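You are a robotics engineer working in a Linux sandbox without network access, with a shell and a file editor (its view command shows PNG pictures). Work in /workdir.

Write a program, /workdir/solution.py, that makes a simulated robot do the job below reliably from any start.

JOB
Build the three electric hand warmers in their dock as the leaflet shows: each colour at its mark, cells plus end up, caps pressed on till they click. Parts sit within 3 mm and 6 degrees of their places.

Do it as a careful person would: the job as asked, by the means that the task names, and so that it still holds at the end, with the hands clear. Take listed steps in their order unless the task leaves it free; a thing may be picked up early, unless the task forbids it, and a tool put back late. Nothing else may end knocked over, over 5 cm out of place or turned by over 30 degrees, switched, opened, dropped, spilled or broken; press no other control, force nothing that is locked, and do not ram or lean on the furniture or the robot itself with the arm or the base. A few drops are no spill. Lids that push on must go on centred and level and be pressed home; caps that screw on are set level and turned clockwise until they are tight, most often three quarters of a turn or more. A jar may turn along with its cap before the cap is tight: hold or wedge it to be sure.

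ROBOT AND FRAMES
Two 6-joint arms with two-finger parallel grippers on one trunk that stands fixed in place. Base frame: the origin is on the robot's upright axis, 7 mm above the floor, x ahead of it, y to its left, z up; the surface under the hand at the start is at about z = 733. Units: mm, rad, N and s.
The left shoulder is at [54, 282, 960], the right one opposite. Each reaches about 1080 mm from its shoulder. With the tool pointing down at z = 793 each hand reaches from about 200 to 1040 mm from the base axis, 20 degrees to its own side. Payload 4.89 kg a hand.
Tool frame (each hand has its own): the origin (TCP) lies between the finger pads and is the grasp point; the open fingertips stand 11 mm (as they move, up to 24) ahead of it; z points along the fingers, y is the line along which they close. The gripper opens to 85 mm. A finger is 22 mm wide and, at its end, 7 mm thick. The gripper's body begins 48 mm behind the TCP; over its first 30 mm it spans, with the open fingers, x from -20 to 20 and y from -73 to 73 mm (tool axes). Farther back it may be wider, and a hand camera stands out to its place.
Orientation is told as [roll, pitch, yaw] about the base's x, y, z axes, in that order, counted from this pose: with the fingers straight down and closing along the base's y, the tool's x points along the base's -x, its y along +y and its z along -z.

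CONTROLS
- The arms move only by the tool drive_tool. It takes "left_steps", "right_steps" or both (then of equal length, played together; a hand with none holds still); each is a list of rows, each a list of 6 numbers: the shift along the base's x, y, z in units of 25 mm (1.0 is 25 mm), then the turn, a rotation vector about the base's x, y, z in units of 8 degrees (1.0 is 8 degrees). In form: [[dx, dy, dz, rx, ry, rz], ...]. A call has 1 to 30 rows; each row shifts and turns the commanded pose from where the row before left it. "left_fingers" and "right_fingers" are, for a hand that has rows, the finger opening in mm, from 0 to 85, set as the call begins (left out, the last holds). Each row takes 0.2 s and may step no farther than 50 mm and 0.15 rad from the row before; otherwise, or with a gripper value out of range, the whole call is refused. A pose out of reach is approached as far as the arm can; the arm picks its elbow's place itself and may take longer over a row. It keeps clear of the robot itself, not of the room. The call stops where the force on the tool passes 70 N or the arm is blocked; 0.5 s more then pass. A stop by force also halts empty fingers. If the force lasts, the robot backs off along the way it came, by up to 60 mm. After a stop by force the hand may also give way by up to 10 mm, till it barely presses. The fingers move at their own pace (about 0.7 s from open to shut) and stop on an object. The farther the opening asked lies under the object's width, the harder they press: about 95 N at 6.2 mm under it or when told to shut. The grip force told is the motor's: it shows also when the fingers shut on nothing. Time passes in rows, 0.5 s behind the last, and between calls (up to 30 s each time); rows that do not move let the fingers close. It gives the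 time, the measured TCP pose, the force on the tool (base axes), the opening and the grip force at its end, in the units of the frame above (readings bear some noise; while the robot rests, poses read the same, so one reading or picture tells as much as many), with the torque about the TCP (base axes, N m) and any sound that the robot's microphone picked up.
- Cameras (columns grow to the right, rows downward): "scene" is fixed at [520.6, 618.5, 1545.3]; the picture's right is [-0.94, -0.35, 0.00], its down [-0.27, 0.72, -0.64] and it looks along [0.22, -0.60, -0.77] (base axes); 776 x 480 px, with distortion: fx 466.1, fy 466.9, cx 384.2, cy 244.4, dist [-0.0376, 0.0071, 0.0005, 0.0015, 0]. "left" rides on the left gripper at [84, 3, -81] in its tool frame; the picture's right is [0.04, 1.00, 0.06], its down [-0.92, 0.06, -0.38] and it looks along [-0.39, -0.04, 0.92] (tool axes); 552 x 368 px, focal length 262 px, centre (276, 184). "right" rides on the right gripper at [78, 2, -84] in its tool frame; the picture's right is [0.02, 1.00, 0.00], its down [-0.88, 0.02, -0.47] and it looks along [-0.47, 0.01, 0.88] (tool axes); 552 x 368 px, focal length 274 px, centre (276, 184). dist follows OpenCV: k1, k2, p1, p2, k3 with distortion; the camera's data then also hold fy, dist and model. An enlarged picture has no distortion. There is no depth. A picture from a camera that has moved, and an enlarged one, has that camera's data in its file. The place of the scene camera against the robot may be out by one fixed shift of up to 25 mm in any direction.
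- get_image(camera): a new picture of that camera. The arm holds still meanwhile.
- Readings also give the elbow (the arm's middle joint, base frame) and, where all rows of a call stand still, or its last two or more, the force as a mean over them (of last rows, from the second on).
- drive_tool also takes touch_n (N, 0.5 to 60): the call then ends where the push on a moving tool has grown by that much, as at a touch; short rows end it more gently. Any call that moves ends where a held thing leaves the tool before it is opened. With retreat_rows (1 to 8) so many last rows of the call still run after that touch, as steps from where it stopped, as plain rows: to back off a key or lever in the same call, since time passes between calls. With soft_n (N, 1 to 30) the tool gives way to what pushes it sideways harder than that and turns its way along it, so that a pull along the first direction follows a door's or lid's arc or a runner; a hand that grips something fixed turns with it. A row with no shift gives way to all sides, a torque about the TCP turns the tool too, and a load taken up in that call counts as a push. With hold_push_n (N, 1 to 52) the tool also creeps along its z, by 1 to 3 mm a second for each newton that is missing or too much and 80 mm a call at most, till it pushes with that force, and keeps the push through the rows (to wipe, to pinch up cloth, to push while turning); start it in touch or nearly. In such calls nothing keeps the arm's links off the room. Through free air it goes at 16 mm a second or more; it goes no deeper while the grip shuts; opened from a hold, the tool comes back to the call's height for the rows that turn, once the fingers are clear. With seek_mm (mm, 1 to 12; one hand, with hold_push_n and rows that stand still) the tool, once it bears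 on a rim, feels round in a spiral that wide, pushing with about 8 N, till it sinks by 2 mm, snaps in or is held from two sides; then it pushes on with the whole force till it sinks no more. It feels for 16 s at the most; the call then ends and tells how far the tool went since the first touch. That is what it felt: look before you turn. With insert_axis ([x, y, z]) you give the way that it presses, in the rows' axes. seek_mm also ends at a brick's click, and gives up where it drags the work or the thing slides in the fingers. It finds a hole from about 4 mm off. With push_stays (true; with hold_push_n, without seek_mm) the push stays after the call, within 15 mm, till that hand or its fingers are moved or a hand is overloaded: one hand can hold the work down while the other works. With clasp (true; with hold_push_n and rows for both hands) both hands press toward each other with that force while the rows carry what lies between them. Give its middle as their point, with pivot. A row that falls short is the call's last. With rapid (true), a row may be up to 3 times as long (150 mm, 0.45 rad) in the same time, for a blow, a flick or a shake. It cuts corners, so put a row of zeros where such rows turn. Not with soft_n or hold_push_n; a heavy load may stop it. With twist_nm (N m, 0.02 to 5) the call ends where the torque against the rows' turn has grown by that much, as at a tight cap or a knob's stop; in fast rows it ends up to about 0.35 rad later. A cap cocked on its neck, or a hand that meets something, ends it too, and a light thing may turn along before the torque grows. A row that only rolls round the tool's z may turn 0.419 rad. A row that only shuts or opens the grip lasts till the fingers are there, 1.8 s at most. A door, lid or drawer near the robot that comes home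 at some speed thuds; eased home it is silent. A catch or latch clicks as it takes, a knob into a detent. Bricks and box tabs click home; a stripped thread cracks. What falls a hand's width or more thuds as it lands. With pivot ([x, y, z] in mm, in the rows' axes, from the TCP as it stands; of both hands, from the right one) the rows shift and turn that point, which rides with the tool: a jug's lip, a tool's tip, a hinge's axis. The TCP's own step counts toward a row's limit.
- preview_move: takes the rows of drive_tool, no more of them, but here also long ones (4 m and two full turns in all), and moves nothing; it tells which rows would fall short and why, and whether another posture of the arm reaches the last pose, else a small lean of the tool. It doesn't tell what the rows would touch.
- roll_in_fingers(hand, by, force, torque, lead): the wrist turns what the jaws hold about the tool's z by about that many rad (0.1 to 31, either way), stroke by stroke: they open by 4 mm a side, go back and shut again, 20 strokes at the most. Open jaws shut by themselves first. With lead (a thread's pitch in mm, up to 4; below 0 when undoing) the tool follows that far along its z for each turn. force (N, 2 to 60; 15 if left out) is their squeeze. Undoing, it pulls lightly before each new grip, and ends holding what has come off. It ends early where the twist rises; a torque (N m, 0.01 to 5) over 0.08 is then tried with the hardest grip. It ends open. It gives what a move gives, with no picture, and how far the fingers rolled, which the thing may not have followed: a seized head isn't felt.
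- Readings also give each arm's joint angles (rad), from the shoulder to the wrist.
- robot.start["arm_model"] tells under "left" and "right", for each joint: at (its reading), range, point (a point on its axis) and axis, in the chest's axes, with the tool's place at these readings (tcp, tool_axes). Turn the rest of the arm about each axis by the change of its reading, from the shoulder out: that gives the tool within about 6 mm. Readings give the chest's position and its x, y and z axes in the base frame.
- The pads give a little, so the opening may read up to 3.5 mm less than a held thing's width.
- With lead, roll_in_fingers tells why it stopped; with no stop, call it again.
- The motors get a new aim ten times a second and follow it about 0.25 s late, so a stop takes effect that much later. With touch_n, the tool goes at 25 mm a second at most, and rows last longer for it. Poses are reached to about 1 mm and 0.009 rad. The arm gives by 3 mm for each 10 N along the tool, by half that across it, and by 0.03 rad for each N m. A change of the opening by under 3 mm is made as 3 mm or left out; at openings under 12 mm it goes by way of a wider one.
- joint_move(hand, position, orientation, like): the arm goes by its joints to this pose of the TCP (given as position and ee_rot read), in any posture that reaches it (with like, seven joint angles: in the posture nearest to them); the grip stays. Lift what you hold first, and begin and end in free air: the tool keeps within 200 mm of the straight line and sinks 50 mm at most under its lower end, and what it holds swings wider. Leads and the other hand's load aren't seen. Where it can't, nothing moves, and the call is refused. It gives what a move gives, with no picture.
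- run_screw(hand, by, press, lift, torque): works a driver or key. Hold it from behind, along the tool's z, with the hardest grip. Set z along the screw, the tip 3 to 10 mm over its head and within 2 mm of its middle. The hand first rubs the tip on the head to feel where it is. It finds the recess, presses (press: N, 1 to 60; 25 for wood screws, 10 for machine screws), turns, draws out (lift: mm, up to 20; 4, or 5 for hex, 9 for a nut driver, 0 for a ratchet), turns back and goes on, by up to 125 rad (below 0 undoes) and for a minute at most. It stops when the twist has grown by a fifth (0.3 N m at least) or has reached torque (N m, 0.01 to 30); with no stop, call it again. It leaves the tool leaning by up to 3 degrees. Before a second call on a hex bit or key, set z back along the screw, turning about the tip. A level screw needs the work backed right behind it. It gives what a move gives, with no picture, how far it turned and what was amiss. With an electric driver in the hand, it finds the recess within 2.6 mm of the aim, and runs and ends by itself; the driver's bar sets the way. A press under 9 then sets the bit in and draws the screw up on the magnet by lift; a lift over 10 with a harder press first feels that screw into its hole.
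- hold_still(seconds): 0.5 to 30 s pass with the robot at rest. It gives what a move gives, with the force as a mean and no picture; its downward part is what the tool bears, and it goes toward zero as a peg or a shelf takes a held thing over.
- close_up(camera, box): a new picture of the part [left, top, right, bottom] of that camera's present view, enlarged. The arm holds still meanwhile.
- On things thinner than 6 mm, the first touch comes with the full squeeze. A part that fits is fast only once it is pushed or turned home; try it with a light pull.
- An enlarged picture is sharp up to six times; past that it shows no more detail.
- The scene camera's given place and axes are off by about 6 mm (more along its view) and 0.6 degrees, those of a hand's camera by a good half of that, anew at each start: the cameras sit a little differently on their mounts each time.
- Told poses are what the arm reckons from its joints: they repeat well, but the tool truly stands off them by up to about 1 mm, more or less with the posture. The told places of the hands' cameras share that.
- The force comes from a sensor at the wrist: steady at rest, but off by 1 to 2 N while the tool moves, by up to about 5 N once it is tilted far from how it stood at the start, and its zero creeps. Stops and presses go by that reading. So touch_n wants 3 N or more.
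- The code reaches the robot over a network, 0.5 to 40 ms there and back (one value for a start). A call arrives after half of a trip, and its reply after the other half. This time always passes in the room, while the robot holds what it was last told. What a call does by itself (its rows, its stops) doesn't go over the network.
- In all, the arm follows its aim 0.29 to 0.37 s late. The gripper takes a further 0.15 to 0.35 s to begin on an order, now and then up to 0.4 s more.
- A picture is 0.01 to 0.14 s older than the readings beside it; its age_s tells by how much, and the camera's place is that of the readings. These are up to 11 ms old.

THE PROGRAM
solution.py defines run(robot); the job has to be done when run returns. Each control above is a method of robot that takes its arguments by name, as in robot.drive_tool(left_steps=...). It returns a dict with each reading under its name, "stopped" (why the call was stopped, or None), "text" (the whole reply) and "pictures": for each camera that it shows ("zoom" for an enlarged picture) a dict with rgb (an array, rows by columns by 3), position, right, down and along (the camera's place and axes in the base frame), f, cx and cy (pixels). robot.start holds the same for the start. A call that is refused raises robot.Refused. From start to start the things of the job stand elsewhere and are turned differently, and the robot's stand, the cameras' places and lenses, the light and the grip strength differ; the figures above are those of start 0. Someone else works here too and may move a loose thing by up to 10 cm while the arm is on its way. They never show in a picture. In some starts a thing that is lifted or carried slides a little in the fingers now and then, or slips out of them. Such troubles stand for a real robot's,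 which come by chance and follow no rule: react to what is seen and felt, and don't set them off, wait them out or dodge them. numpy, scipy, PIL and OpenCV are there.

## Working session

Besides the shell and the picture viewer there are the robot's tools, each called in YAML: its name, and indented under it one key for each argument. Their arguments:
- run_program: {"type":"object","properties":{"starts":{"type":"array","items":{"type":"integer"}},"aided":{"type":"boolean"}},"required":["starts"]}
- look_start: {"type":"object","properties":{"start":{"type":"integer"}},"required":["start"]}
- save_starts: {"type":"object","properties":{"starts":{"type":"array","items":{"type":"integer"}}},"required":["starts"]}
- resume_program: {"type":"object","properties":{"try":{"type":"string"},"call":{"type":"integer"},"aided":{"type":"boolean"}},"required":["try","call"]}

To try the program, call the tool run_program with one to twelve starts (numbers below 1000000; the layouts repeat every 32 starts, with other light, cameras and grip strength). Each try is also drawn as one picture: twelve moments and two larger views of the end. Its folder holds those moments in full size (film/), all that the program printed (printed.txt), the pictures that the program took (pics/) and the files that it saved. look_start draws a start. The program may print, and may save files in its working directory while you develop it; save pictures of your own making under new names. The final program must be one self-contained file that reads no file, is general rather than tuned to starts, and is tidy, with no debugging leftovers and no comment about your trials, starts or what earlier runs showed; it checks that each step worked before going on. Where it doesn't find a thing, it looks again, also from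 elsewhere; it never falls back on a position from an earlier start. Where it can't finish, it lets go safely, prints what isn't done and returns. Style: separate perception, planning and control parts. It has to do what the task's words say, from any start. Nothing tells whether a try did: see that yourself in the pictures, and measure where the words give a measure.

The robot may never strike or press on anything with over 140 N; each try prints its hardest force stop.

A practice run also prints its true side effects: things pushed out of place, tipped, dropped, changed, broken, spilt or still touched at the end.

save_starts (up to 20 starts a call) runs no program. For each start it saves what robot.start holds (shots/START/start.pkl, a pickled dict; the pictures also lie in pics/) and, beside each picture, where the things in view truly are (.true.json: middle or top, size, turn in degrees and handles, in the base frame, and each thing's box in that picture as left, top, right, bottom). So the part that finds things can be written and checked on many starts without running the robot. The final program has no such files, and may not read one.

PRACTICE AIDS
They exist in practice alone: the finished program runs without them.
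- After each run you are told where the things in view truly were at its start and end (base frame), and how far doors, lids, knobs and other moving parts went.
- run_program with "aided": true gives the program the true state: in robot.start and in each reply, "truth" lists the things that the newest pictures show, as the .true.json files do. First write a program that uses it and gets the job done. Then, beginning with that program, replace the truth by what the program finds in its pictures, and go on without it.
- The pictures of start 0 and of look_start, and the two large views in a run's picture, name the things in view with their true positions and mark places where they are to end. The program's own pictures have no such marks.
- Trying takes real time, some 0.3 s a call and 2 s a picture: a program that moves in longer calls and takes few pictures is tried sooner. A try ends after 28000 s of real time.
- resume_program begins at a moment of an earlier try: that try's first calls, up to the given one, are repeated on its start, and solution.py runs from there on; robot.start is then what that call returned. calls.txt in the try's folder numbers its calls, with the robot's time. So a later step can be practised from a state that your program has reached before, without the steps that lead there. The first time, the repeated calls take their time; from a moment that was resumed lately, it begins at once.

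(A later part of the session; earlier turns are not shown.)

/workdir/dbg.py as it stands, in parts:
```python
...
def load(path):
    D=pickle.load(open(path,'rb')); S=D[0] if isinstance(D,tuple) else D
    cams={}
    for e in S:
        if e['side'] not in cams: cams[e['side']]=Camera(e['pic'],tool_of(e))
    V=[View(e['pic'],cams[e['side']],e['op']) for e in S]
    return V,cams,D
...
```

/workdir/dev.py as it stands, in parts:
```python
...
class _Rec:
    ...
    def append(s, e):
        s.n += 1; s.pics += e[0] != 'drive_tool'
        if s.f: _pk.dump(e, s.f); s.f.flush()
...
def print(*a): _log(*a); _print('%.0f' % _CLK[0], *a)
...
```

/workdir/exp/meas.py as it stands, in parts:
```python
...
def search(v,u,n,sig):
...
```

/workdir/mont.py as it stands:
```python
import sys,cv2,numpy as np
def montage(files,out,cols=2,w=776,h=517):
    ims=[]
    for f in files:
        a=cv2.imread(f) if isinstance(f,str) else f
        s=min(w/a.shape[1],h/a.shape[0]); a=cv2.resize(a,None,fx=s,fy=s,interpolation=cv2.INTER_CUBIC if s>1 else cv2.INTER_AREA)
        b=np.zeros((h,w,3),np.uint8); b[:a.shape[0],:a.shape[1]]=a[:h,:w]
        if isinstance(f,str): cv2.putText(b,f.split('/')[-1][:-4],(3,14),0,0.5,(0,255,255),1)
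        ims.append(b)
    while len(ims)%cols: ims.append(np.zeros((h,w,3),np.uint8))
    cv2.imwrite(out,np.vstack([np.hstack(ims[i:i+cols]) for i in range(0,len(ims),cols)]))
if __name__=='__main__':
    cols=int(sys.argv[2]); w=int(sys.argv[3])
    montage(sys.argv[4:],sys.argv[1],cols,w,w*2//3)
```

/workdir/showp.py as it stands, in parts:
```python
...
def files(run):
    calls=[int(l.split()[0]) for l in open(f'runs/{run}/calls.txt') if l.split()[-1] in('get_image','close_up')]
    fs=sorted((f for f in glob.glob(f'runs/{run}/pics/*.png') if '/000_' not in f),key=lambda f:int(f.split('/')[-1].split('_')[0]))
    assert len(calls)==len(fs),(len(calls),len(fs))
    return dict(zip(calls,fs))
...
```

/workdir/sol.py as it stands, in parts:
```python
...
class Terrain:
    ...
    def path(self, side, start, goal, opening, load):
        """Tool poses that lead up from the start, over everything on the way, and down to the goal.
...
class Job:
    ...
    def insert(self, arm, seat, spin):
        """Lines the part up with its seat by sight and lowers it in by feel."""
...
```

```bash
cd /workdir && cat showp.py; ls runs/033_start26/pics | wc -l; ls runs/033_start26/pics | grep png | tail -80 | tr '\n' ' '; tail -5 runs/033_start26/calls.txt
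```

```text
import sys,cv2,glob
from mont import montage
def files(run):
    calls=[int(l.split()[0]) for l in open(f'runs/{run}/calls.txt') if l.split()[-1] in('get_image','close_up')]
    fs=sorted((f for f in glob.glob(f'runs/{run}/pics/*.png') if '/000_' not in f),key=lambda f:int(f.split('/')[-1].split('_')[0]))
    assert len(calls)==len(fs),(len(calls),len(fs))
    return dict(zip(calls,fs))
if __name__=='__main__':
    ims=[]; cols=int(sys.argv[1]); w=int(sys.argv[2])
    for a in sys.argv[3:]:
        if 'start' in a: run=a; F=files(a); continue
        im=cv2.imread(F[int(a)]); cv2.putText(im,run.split('start')[1]+':'+a,(3,18),0,0.7,(0,255,255),2); ims.append(im)
    montage(ims,'tmp/m.png',cols,w,w*2//3)
346
198_zoom.png 199_zoom.png 206_zoom.png 207_zoom.png 210_zoom.png 215_zoom.png 216_zoom.png 223_zoom.png 224_zoom.png 227_zoom.png 232_zoom.png 233_zoom.png 240_zoom.png 241_zoom.png 245_zoom.png 250_zoom.png 251_zoom.png 258_zoom.png 259_zoom.png 261_zoom.png 267_zoom.png 268_zoom.png 275_zoom.png 276_zoom.png 278_zoom.png 283_zoom.png 284_zoom.png 291_zoom.png 292_zoom.png 294_zoom.png 300_zoom.png 301_zoom.png 307_zoom.png 308_zoom.png 310_zoom.png 316_zoom.png 317_zoom.png 323_zoom.png 324_zoom.png 327_zoom.png 333_zoom.png 334_zoom.png 340_zoom.png 341_zoom.png 345_zoom.png 350_zoom.png 351_zoom.png 357_zoom.png 358_zoom.png 362_zoom.png 367_zoom.png 368_zoom.png 374_zoom.png 375_zoom.png 378_zoom.png 383_zoom.png 384_zoom.png 390_zoom.png 391_zoom.png 393_zoom.png 399_zoom.png 400_zoom.png 417_zoom.png 418_zoom.png 429_zoom.png 430_zoom.png 432_zoom.png 438_zoom.png 439_zoom.png 447_zoom.png 448_zoom.png 462_zoom.png 463_zoom.png 465_zoom.png 471_zoom.png 472_zoom.png 478_zoom.png 479_zoom.png 495_zoom.png 496_zoom.png 449 700.8 s drive_tool
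450 700.8 s close_up
451 700.9 s close_up
452 702.9 s drive_tool
453 707.2 s drive_tool
```

```bash
cd /workdir && cat > tmp/endcheck.py <<'E'
import sys,cv2,glob,json,numpy as np
sys.path.insert(0,'.')
from mont import montage
from showp import files
# For each run: the last look at the finished warmers (both arms), and the look before the first bridge was taken.
ims=[]
for run in sys.argv[1:]:
    F=files(run); ks=sorted(F)
    singles=[k for k in ks if k-1 not in F and k+1 not in F and 'zoom' in F[k]]
    first_bridge=singles[-6]
    before=[k for k in ks if k<first_bridge][-2:]
    for k in before+ks[-2:]:
        im=cv2.imread(F[k]); im=np.clip(im*(170/np.percentile(im,85)),0,255).astype(np.uint8)
        cv2.putText(im,run.split('start')[1]+':'+str(k),(3,22),0,0.8,(0,255,255),2); ims.append(im)
montage(ims,'tmp/m.png',4,390,260)
E
python3 tmp/endcheck.py 033_start26 033_start27 033_start28 033_start29 033_start30 033_start31
```

```text
(no output)
```

View /workdir/tmp/m.png

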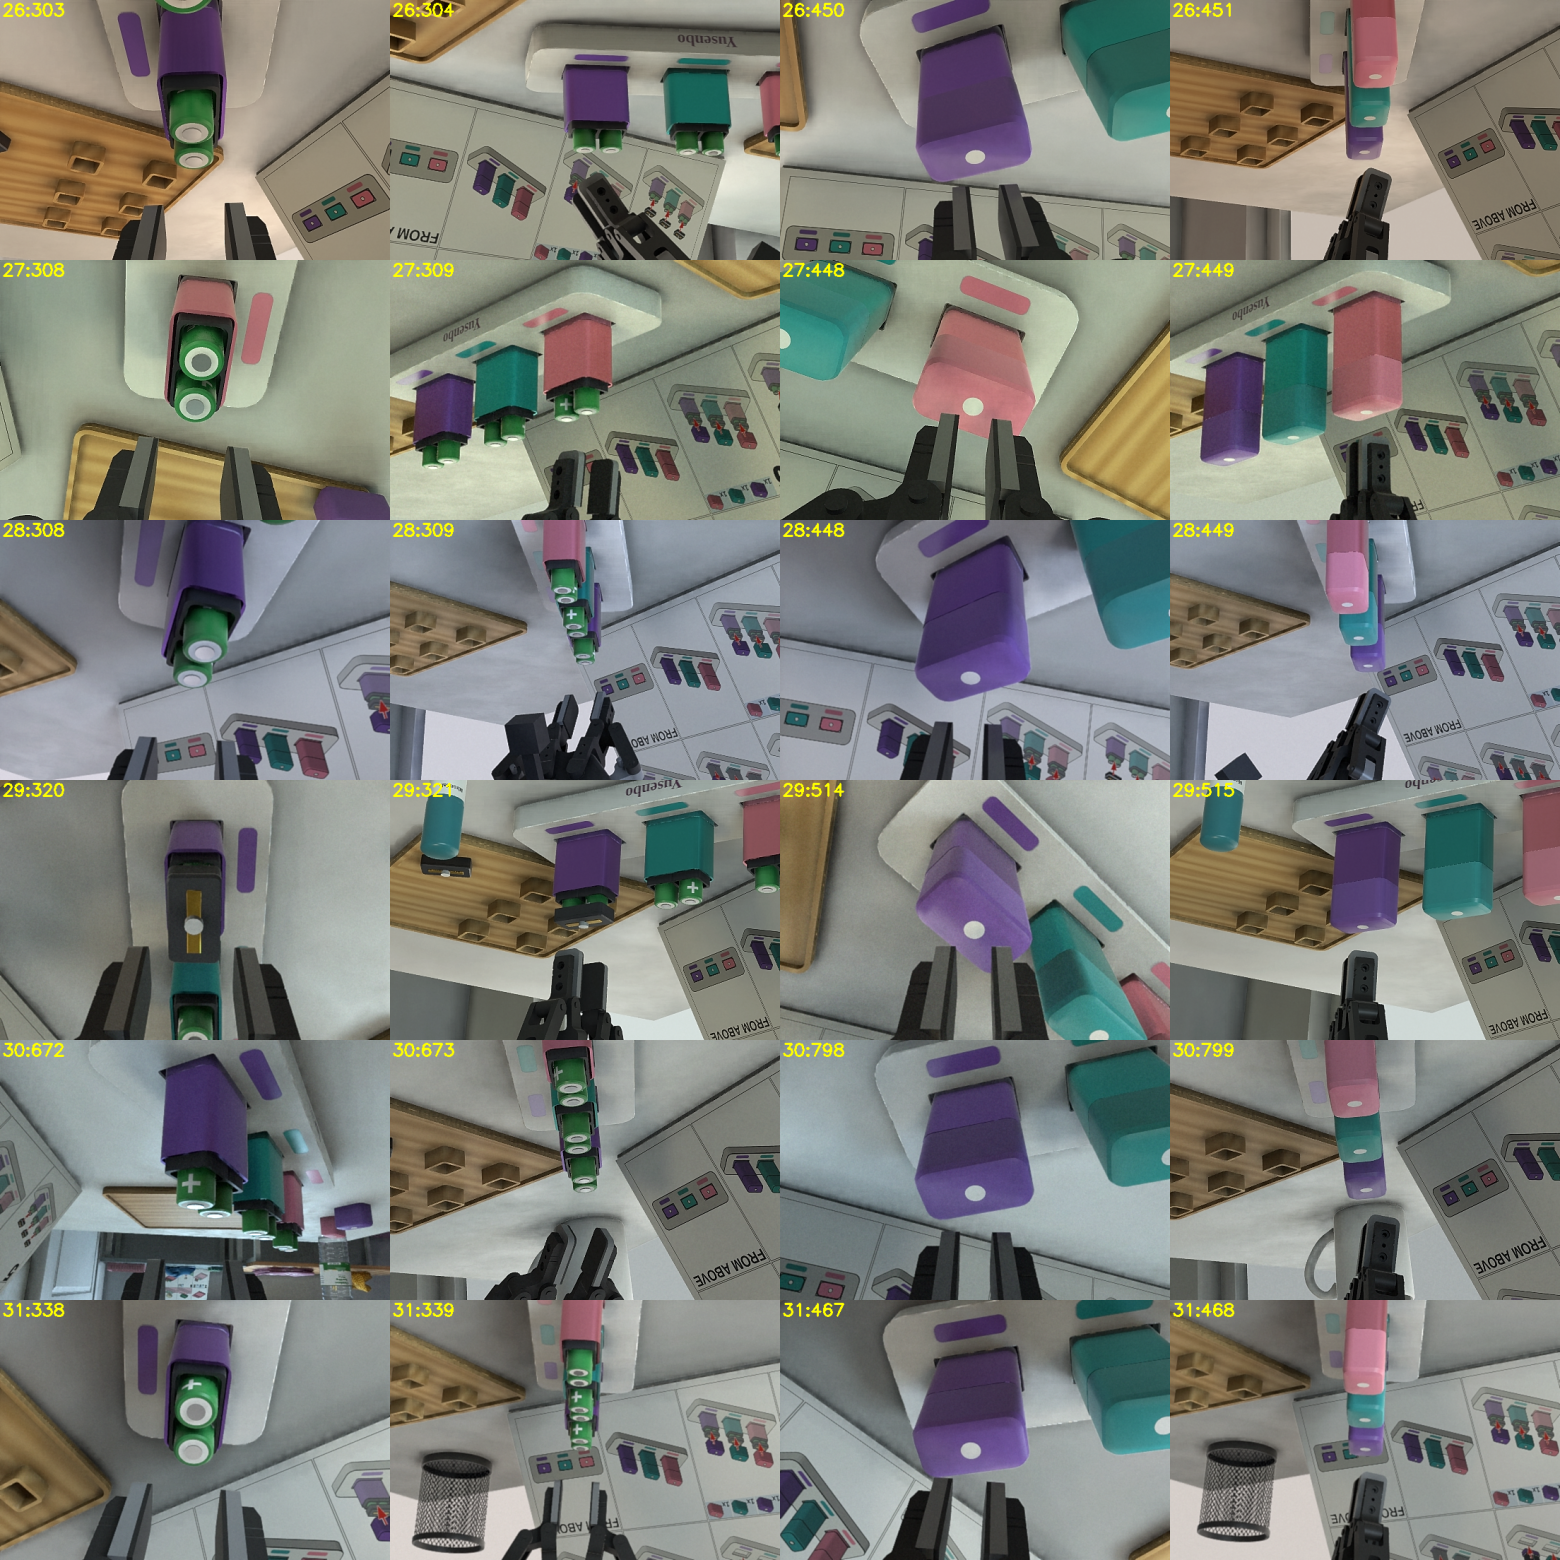

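```bash
cd /workdir && cat > tmp/leaf.py <<'E'
import sys,cv2,glob,json,numpy as np
sys.path.insert(0,'.')
from mont import montage
ims=[]
for run in sys.argv[1:]:
    best=None
    for j in sorted(glob.glob(f'runs/{run}/pics/*.json'))[:60]:
        if 'zoom' in j or 'scene' in j or 'true' in j: continue
        d=json.load(open(j)); p=np.array(d['position']); a=np.array(d['along'])
        im=cv2.imread(j[:-5]+'.png'); g=cv2.cvtColor(im,cv2.COLOR_BGR2GRAY).astype(np.float32)
        t=np.array([1060,0,860])-p
        s=a@t/np.linalg.norm(t)-np.linalg.norm(t)/1500
        if best is None or s>best[0]: best=(s,im)
    im=cv2.rotate(best[1],cv2.ROTATE_180); im=np.clip(im*(190/np.percentile(im,85)),0,255).astype(np.uint8)
    cv2.putText(im,run.split('start')[1],(3,22),0,0.8,(0,255,255),2); ims.append(im)
montage(ims,'tmp/m.png',2,828,552)
E
python3 tmp/leaf.py 033_start26 033_start27 033_start28 033_start29 033_start30 033_start31
python3 - <<'E'
import os,re,random
used=sorted({int(re.search(r'start(\d+)',d).group(1)) for d in os.listdir('runs') if 'start' in d}|{int(d) for d in os.listdir('shots') if d.isdigit()})
print(used)
random.seed()
print(random.sample([n for n in range(1000,999999) if n not in used],6))
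E
```

```text
[0, 1, 2, 3, 4, 5, 6, 7, 8, 9, 10, 11, 12, 13, 14, 15, 16, 17, 18, 19, 20, 21, 22, 23, 24, 25, 26, 27, 28, 29, 30, 31, 32, 33, 35, 36, 37, 39, 40, 42, 43, 44, 45, 46, 47, 48, 65, 66, 70, 71, 73, 75, 96, 97, 98, 99, 100, 101, 102, 103, 104, 105, 106, 107, 108, 109, 110, 111, 112, 113, 114, 115, 128, 129, 130, 131, 132, 133, 134, 135, 136, 137, 138, 139, 140, 141, 142, 143, 144, 145, 146, 147, 160, 161, 162, 163, 164, 165, 166, 167, 168, 169, 170, 171, 172, 173, 174, 175, 176, 177, 178, 194, 197, 200, 205, 207, 209]
[165525, 380545, 726452, 137957, 317520, 82216]
```

View /workdir/tmp/m.png

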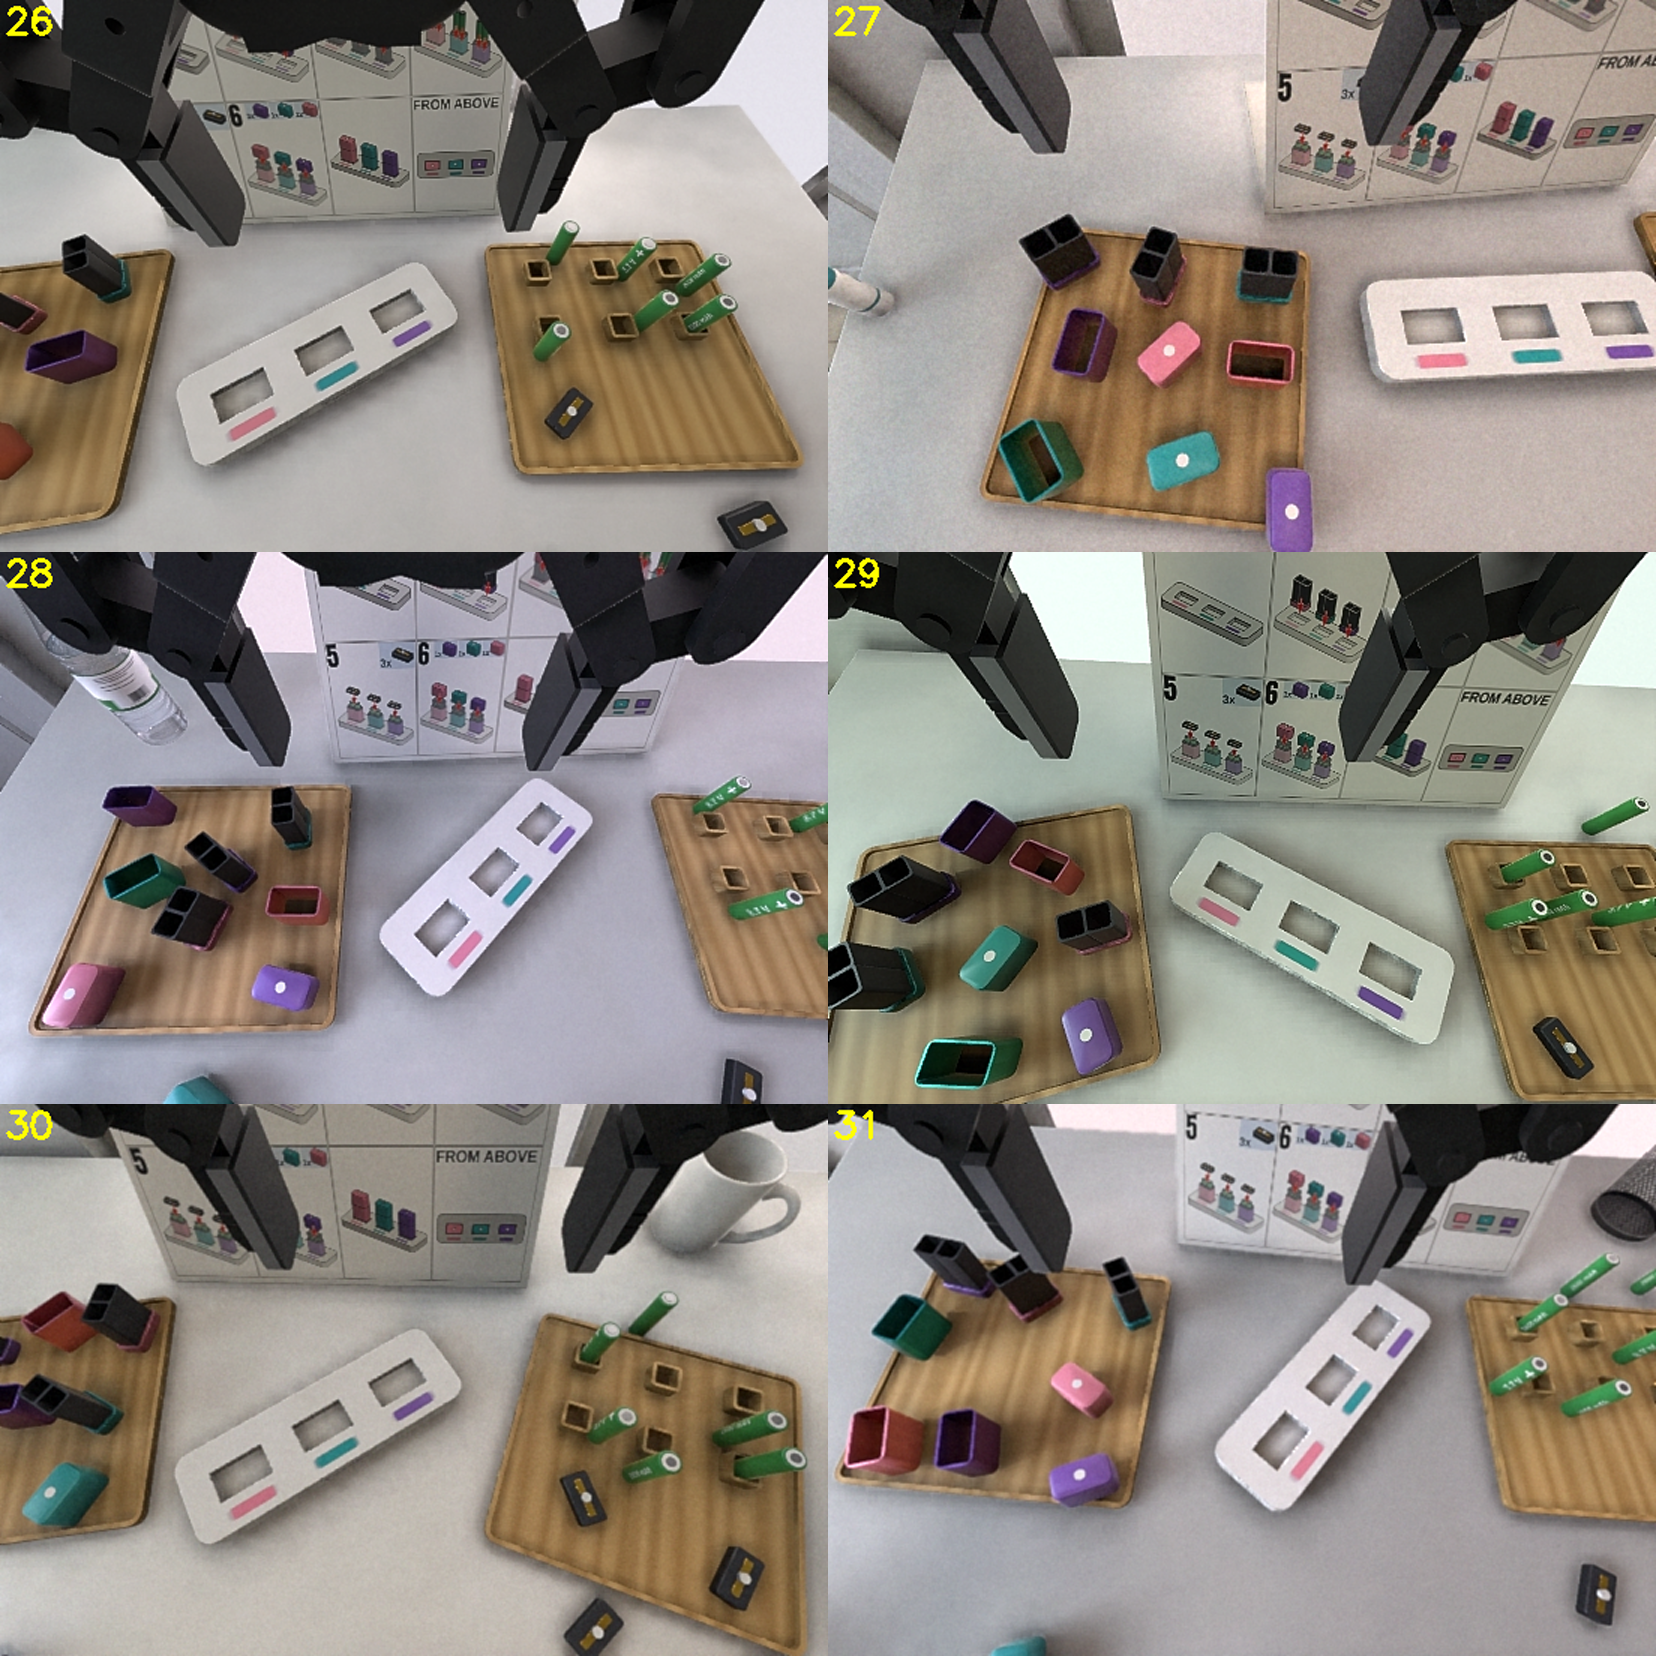

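run_program:
  starts: [165525,380545,726452,137957,317520,82216]
  aided: false

```text
start 165525: the program ran to its end; ended at 975 s after 671 calls; force stops 0; side effects: none; picture: runs/034_start165525/film.png
truly, at the start (base frame, mm): pink heater core middle [774.0, 488.0, 784.0], turned 72.0 degrees; pink metal shell middle [729.0, 580.0, 775.0], turned 180.0 degrees; rechargeable cell middle [894.0, -68.0, 784.0], turned 180.0 degrees; rechargeable cell middle [995.0, -57.0, 779.0], turned -37.0 degrees; contact bridge middle [793.0, -87.0, 760.0], turned 69.0 degrees; teal heater core middle [806.0, 419.0, 784.0], turned 107.0 degrees; teal metal shell middle [659.0, 559.0, 777.0], turned 144.0 degrees; rechargeable cell middle [1025.0, -174.0, 779.0], turned 149.0 degrees; rechargeable cell middle [858.0, -63.0, 784.0], turned -13.0 degrees; contact bridge middle [657.0, -95.0, 754.0], turned -131.0 degrees; purple heater core middle [661.0, 414.0, 784.0], turned 95.0 degrees; purple metal shell middle [773.0, 389.0, 777.0], turned 126.0 degrees; rechargeable cell middle [853.0, -133.0, 784.0], turned 179.0 degrees; rechargeable cell middle [878.0, -184.0, 784.0], turned -72.0 degrees; contact bridge middle [717.0, -196.0, 754.0], turned 103.0 degrees; pink warmer cap middle [455.0, 522.0, 763.0], turned -151.0 degrees
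truly, at the end (base frame, mm): pink heater core middle [784.0, 274.0, 792.0], turned -76.0 degrees; pink metal shell middle [784.0, 274.0, 796.0], turned 104.0 degrees; rechargeable cell middle [781.0, 284.0, 806.0], turned 134.0 degrees; teal heater core middle [804.0, 194.0, 792.0], turned 104.0 degrees; teal metal shell middle [804.0, 194.0, 796.0], turned 104.0 degrees; purple heater core middle [824.0, 114.0, 792.0], turned -76.0 degrees; purple metal shell middle [823.0, 114.0, 796.0], turned 104.0 degrees; pink warmer cap middle [784.0, 274.0, 834.0], turned 104.0 degrees; teal warmer cap middle [804.0, 194.0, 834.0], turned 104.0 degrees; purple warmer cap middle [824.0, 114.0, 834.0], turned -76.0 degrees; warmer parts tray middle [712.0, 474.0, 752.0], turned -73.0 degrees; glue stick middle [622.0, 175.0, 795.0], turned 2.0 degrees
Setback: the cell slipped out of the fingers.
Setback: the bridge slipped out of the fingers.
All three warmers are built.

start 380545: the program ran to its end; ended at 711 s after 446 calls; force stops 0; side effects: none; picture: runs/034_start380545/film.png
truly, at the start (base frame, mm): pink heater core middle [701.0, 298.0, 785.0], turned 109.0 degrees; pink metal shell middle [818.0, 397.0, 775.0], turned 95.0 degrees; rechargeable cell middle [928.0, -283.0, 786.0], turned -110.0 degrees; rechargeable cell middle [949.0, -316.0, 786.0], turned 88.0 degrees; contact bridge middle [736.0, -360.0, 754.0], turned 83.0 degrees; teal heater core middle [882.0, 409.0, 785.0], turned 44.0 degrees; teal metal shell middle [724.0, 213.0, 777.0], turned 27.0 degrees; rechargeable cell middle [1006.0, -378.0, 786.0], turned 144.0 degrees; rechargeable cell middle [897.0, -230.0, 786.0], turned 22.0 degrees; contact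 bridge middle [674.0, -372.0, 754.0], turned 72.0 degrees; purple heater core middle [766.0, 316.0, 785.0], turned -99.0 degrees; purple metal shell middle [883.0, 219.0, 775.0], turned 65.0 degrees; rechargeable cell middle [900.0, -308.0, 786.0], turned 69.0 degrees; rechargeable cell middle [903.0, -385.0, 786.0], turned 129.0 degrees; contact bridge middle [717.0, -435.0, 754.0], turned 169.0 degrees; pink warmer cap middle [590.0, 387.0, 764.0], turned 62.0 degrees
truly, at the end (base frame, mm): pink heater core middle [818.0, 87.0, 794.0], turned 110.0 degrees; pink metal shell middle [819.0, 87.0, 798.0], turned -70.0 degrees; teal heater core middle [848.0, 5.0, 794.0], turned -70.0 degrees; teal metal shell middle [848.0, 5.0, 798.0], turned -70.0 degrees; purple heater core middle [877.0, -78.0, 794.0], turned 110.0 degrees; purple metal shell middle [878.0, -78.0, 798.0], turned -70.0 degrees; pink warmer cap middle [818.0, 87.0, 838.0], turned -70.0 degrees; teal warmer cap middle [848.0, 5.0, 838.0], turned 110.0 degrees; purple warmer cap middle [877.0, -78.0, 838.0], turned -71.0 degrees; glue stick middle [573.0, -327.0, 795.0], turned 162.0 degrees
All three warmers are built.

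start 726452: the program ran to its end; ended at 714 s after 500 calls; force stops 0; side effects: none; picture: runs/034_start726452/film.png
truly, at the start (base frame, mm): pink heater core middle [803.0, 354.0, 784.0], turned 8.0 degrees; pink metal shell middle [853.0, 422.0, 774.0], turned -130.0 degrees; rechargeable cell middle [911.0, -95.0, 784.0], turned 133.0 degrees; rechargeable cell middle [903.0, -215.0, 784.0], turned -130.0 degrees; contact bridge middle [641.0, -202.0, 753.0], turned 108.0 degrees; teal heater core middle [870.0, 333.0, 784.0], turned 176.0 degrees; teal metal shell middle [664.0, 409.0, 776.0], turned 86.0 degrees; rechargeable cell middle [972.0, -242.0, 784.0], turned -3.0 degrees; rechargeable cell middle [866.0, -107.0, 784.0], turned -137.0 degrees; contact bridge middle [643.0, -106.0, 753.0], turned 1.0 degrees; purple heater core middle [848.0, 498.0, 784.0], turned 148.0 degrees; purple metal shell middle [768.0, 403.0, 774.0], turned -150.0 degrees; rechargeable cell middle [834.0, -145.0, 784.0], turned 154.0 degrees; rechargeable cell middle [875.0, -256.0, 784.0], turned 24.0 degrees; contact bridge middle [750.0, -179.0, 759.0], turned 78.0 degrees; pink warmer cap middle [692.0, 480.0, 769.0], turned -103.0 degrees
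truly, at the end (base frame, mm): pink heater core middle [754.0, 173.0, 792.0], turned -33.0 degrees; pink metal shell middle [754.0, 173.0, 796.0], turned -33.0 degrees; contact bridge middle [825.0, 126.0, 838.0], turned 146.0 degrees; teal heater core middle [825.0, 126.0, 792.0], turned 147.0 degrees; teal metal shell middle [825.0, 126.0, 796.0], turned 147.0 degrees; rechargeable cell middle [816.0, 132.0, 806.0], turned 25.0 degrees; purple heater core middle [896.0, 80.0, 792.0], turned 147.0 degrees; purple metal shell middle [897.0, 80.0, 796.0], turned 147.0 degrees; rechargeable cell middle [835.0, 120.0, 806.0], turned 149.0 degrees; pink warmer cap middle [754.0, 173.0, 835.0], turned -34.0 degrees; teal warmer cap middle [825.0, 126.0, 835.0], turned -33.0 degrees; purple warmer cap middle [896.0, 80.0, 835.0], turned -33.0 degrees; pen pot middle [452.0, 620.0, 795.0], turned 38.0 degrees
Setback: the teal cap is no longer where it was.
All three warmers are built.

start 137957: the program ran to its end; ended at 699 s after 456 calls; force stops 0; side effects: none; picture: runs/034_start137957/film.png
truly, at the start (base frame, mm): pink heater core middle [734.0, 346.0, 779.0], turned 28.0 degrees; pink metal shell middle [916.0, 207.0, 769.0], turned -8.0 degrees; rechargeable cell middle [938.0, -258.0, 780.0], turned 106.0 degrees; rechargeable cell middle [958.0, -281.0, 780.0], turned 13.0 degrees; contact bridge middle [781.0, -308.0, 756.0], turned 119.0 degrees; teal heater core middle [812.0, 191.0, 779.0], turned 103.0 degrees; teal metal shell middle [846.0, 340.0, 769.0], turned -130.0 degrees; rechargeable cell middle [1005.0, -361.0, 774.0], turned -125.0 degrees; rechargeable cell middle [817.0, -205.0, 780.0], turned 168.0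 degrees; contact bridge middle [827.0, -401.0, 756.0], turned 166.0 degrees; purple heater core middle [912.0, 361.0, 779.0], turned 161.0 degrees; purple metal shell middle [846.0, 273.0, 769.0], turned -114.0 degrees; rechargeable cell middle [912.0, -282.0, 780.0], turned -149.0 degrees; rechargeable cell middle [906.0, -379.0, 780.0], turned -41.0 degrees; contact bridge middle [735.0, -384.0, 750.0], turned -116.0 degrees; pink warmer cap middle [727.0, 189.0, 765.0], turned 11.0 degrees
truly, at the end (base frame, mm): pink heater core middle [855.0, 76.0, 787.0], turned -95.0 degrees; pink metal shell middle [855.0, 76.0, 791.0], turned -95.0 degrees; teal heater core middle [848.0, -5.0, 787.0], turned 85.0 degrees; teal metal shell middle [847.0, -4.0, 791.0], turned 85.0 degrees; purple heater core middle [840.0, -86.0, 787.0], turned 85.0 degrees; purple metal shell middle [840.0, -86.0, 791.0], turned 85.0 degrees; pink warmer cap middle [855.0, 76.0, 828.0], turned -95.0 degrees; teal warmer cap middle [848.0, -5.0, 828.0], turned 85.0 degrees; purple warmer cap middle [840.0, -86.0, 828.0], turned -95.0 degrees
All three warmers are built.

start 317520: the program ran to its end; ended at 1021 s after 735 calls; force stops 0; side effects: none; picture: runs/034_start317520/film.png
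truly, at the start (base frame, mm): pink heater core middle [975.0, 349.0, 767.0], turned 84.0 degrees; pink metal shell middle [895.0, 326.0, 758.0], turned -126.0 degrees; rechargeable cell middle [954.0, -237.0, 762.0], turned 28.0 degrees; rechargeable cell middle [886.0, -328.0, 768.0], turned 30.0 degrees; contact bridge middle [638.0, -257.0, 738.0], turned 32.0 degrees; teal heater core middle [877.0, 198.0, 767.0], turned 72.0 degrees; teal metal shell middle [828.0, 263.0, 758.0], turned 25.0 degrees; rechargeable cell middle [938.0, -452.0, 762.0], turned 30.0 degrees; rechargeable cell middle [835.0, -216.0, 768.0], turned 42.0 degrees; contact bridge middle [729.0, -329.0, 744.0], turned -2.0 degrees; purple heater core middle [972.0, 286.0, 767.0], turned 149.0 degrees; purple metal shell middle [901.0, 254.0, 758.0], turned -43.0 degrees; rechargeable cell middle [819.0, -341.0, 768.0], turned -25.0 degrees; rechargeable cell middle [855.0, -375.0, 768.0], turned 130.0 degrees; contact bridge middle [670.0, -361.0, 738.0], turned -94.0 degrees; pink warmer cap middle [640.0, 356.0, 747.0], turned -88.0 degrees
truly, at the end (base frame, mm): pink heater core middle [895.0, 47.0, 775.0], turned 63.0 degrees; pink metal shell middle [895.0, 47.0, 778.0], turned -117.0 degrees; rechargeable cell middle [899.0, 56.0, 788.0], turned 84.0 degrees; contact bridge middle [895.0, 47.0, 818.0], turned 63.0 degrees; teal heater core middle [858.0, -24.0, 775.0], turned 63.0 degrees; teal metal shell middle [858.0, -24.0, 778.0], turned 63.0 degrees; purple heater core middle [821.0, -95.0, 775.0], turned 63.0 degrees; purple metal shell middle [822.0, -95.0, 778.0], turned -117.0 degrees; contact bridge middle [858.0, -24.0, 818.0], turned -117.0 degrees; pink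 warmer cap middle [895.0, 47.0, 816.0], turned -117.0 degrees; teal warmer cap middle [858.0, -24.0, 816.0], turned 63.0 degrees; purple warmer cap middle [821.0, -95.0, 816.0], turned 63.0 degrees
Setback: the teal shell slipped out of the fingers.
Setback: the cell slipped out of the fingers.
Setback: the pink cap is no longer where it was.
All three warmers are built.

start 82216: the program ran to its end; ended at 685 s after 446 calls; force stops 0; side effects: none; picture: runs/034_start82216/film.png
truly, at the start (base frame, mm): pink heater core middle [849.0, 402.0, 778.0], turned -14.0 degrees; pink metal shell middle [835.0, 244.0, 770.0], turned 52.0 degrees; rechargeable cell middle [885.0, -212.0, 778.0], turned 35.0 degrees; rechargeable cell middle [884.0, -315.0, 778.0], turned -62.0 degrees; contact bridge middle [780.0, -334.0, 753.0], turned -62.0 degrees; teal heater core middle [910.0, 284.0, 778.0], turned -90.0 degrees; teal metal shell middle [754.0, 430.0, 768.0], turned 177.0 degrees; rechargeable cell middle [1004.0, -377.0, 772.0], turned -33.0 degrees; rechargeable cell middle [823.0, -170.0, 778.0], turned -35.0 degrees; contact bridge middle [658.0, -389.0, 747.0], turned -158.0 degrees; purple heater core middle [738.0, 345.0, 778.0], turned -160.0 degrees; purple metal shell middle [808.0, 295.0, 768.0], turned 154.0 degrees; rechargeable cell middle [826.0, -271.0, 778.0], turned 157.0 degrees; rechargeable cell middle [831.0, -311.0, 778.0], turned 102.0 degrees; contact bridge middle [666.0, -184.0, 747.0], turned -72.0 degrees; pink warmer cap middle [569.0, 375.0, 757.0], turned 92.0 degrees
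truly, at the end (base frame, mm): pink heater core middle [782.0, 91.0, 785.0], turned -46.0 degrees; pink metal shell middle [783.0, 91.0, 789.0], turned -46.0 degrees; teal heater core middle [840.0, 30.0, 785.0], turned -46.0 degrees; teal metal shell middle [840.0, 30.0, 789.0], turned 134.0 degrees; purple heater core middle [897.0, -30.0, 785.0], turned 134.0 degrees; purple metal shell middle [897.0, -30.0, 789.0], turned 134.0 degrees; pink warmer cap middle [782.0, 91.0, 828.0], turned -46.0 degrees; teal warmer cap middle [840.0, 30.0, 828.0], turned -46.0 degrees; purple warmer cap middle [897.0, -30.0, 828.0], turned -47.0 degrees; lid middle [525.0, -522.0, 950.0], turned -114.0 degrees; water bottle middle [525.0, -522.0, 847.0], turned -114.0 degrees; glue stick middle [762.0, -512.0, 789.0], turned 132.0 degrees
All three warmers are built.
```

```bash
cd /workdir && python3 tmp/endcheck.py 034_start165525 034_start380545 034_start726452 034_start137957 034_start317520 034_start82216 && cp tmp/m.png tmp/end34.png && python3 - <<'E'
import cv2,glob,numpy as np
from mont import montage
ims=[]
for d in sorted(glob.glob('runs/033_*')+glob.glob('runs/034_*')):
    im=cv2.imread(sorted(glob.glob(d+'/film/*.png'))[-1]); im=np.clip(im*(180/np.percentile(im,85)),0,255).astype(np.uint8)
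    cv2.putText(im,d.split('start')[1],(3,22),0,0.8,(0,255,255),2); ims.append(im)
montage(ims,'tmp/ends.png',3,640,400)
E
for d in runs/033_* runs/034_*; do cmp $d/solution.py solution.py; done; grep -h Setback runs/03[34]_*/printed.txt | sort | uniq -c; grep -l "no click" runs/03[34]_*/printed.txt; sha256sum solution.py
```

```text
      1 Setback: the bridge slipped out of the fingers.
      4 Setback: the cell slipped out of the fingers.
      1 Setback: the pink cap is no longer where it was.
      1 Setback: the purple cap is no longer where it was.
      1 Setback: the teal cap is no longer where it was.
      1 Setback: the teal core slipped out of the fingers.
      1 Setback: the teal shell slipped out of the fingers.
dd7822894bba9ad4f9ee87edb4592fad9752541563f0c424cd0cc4ab01a06c9a  solution.py
```

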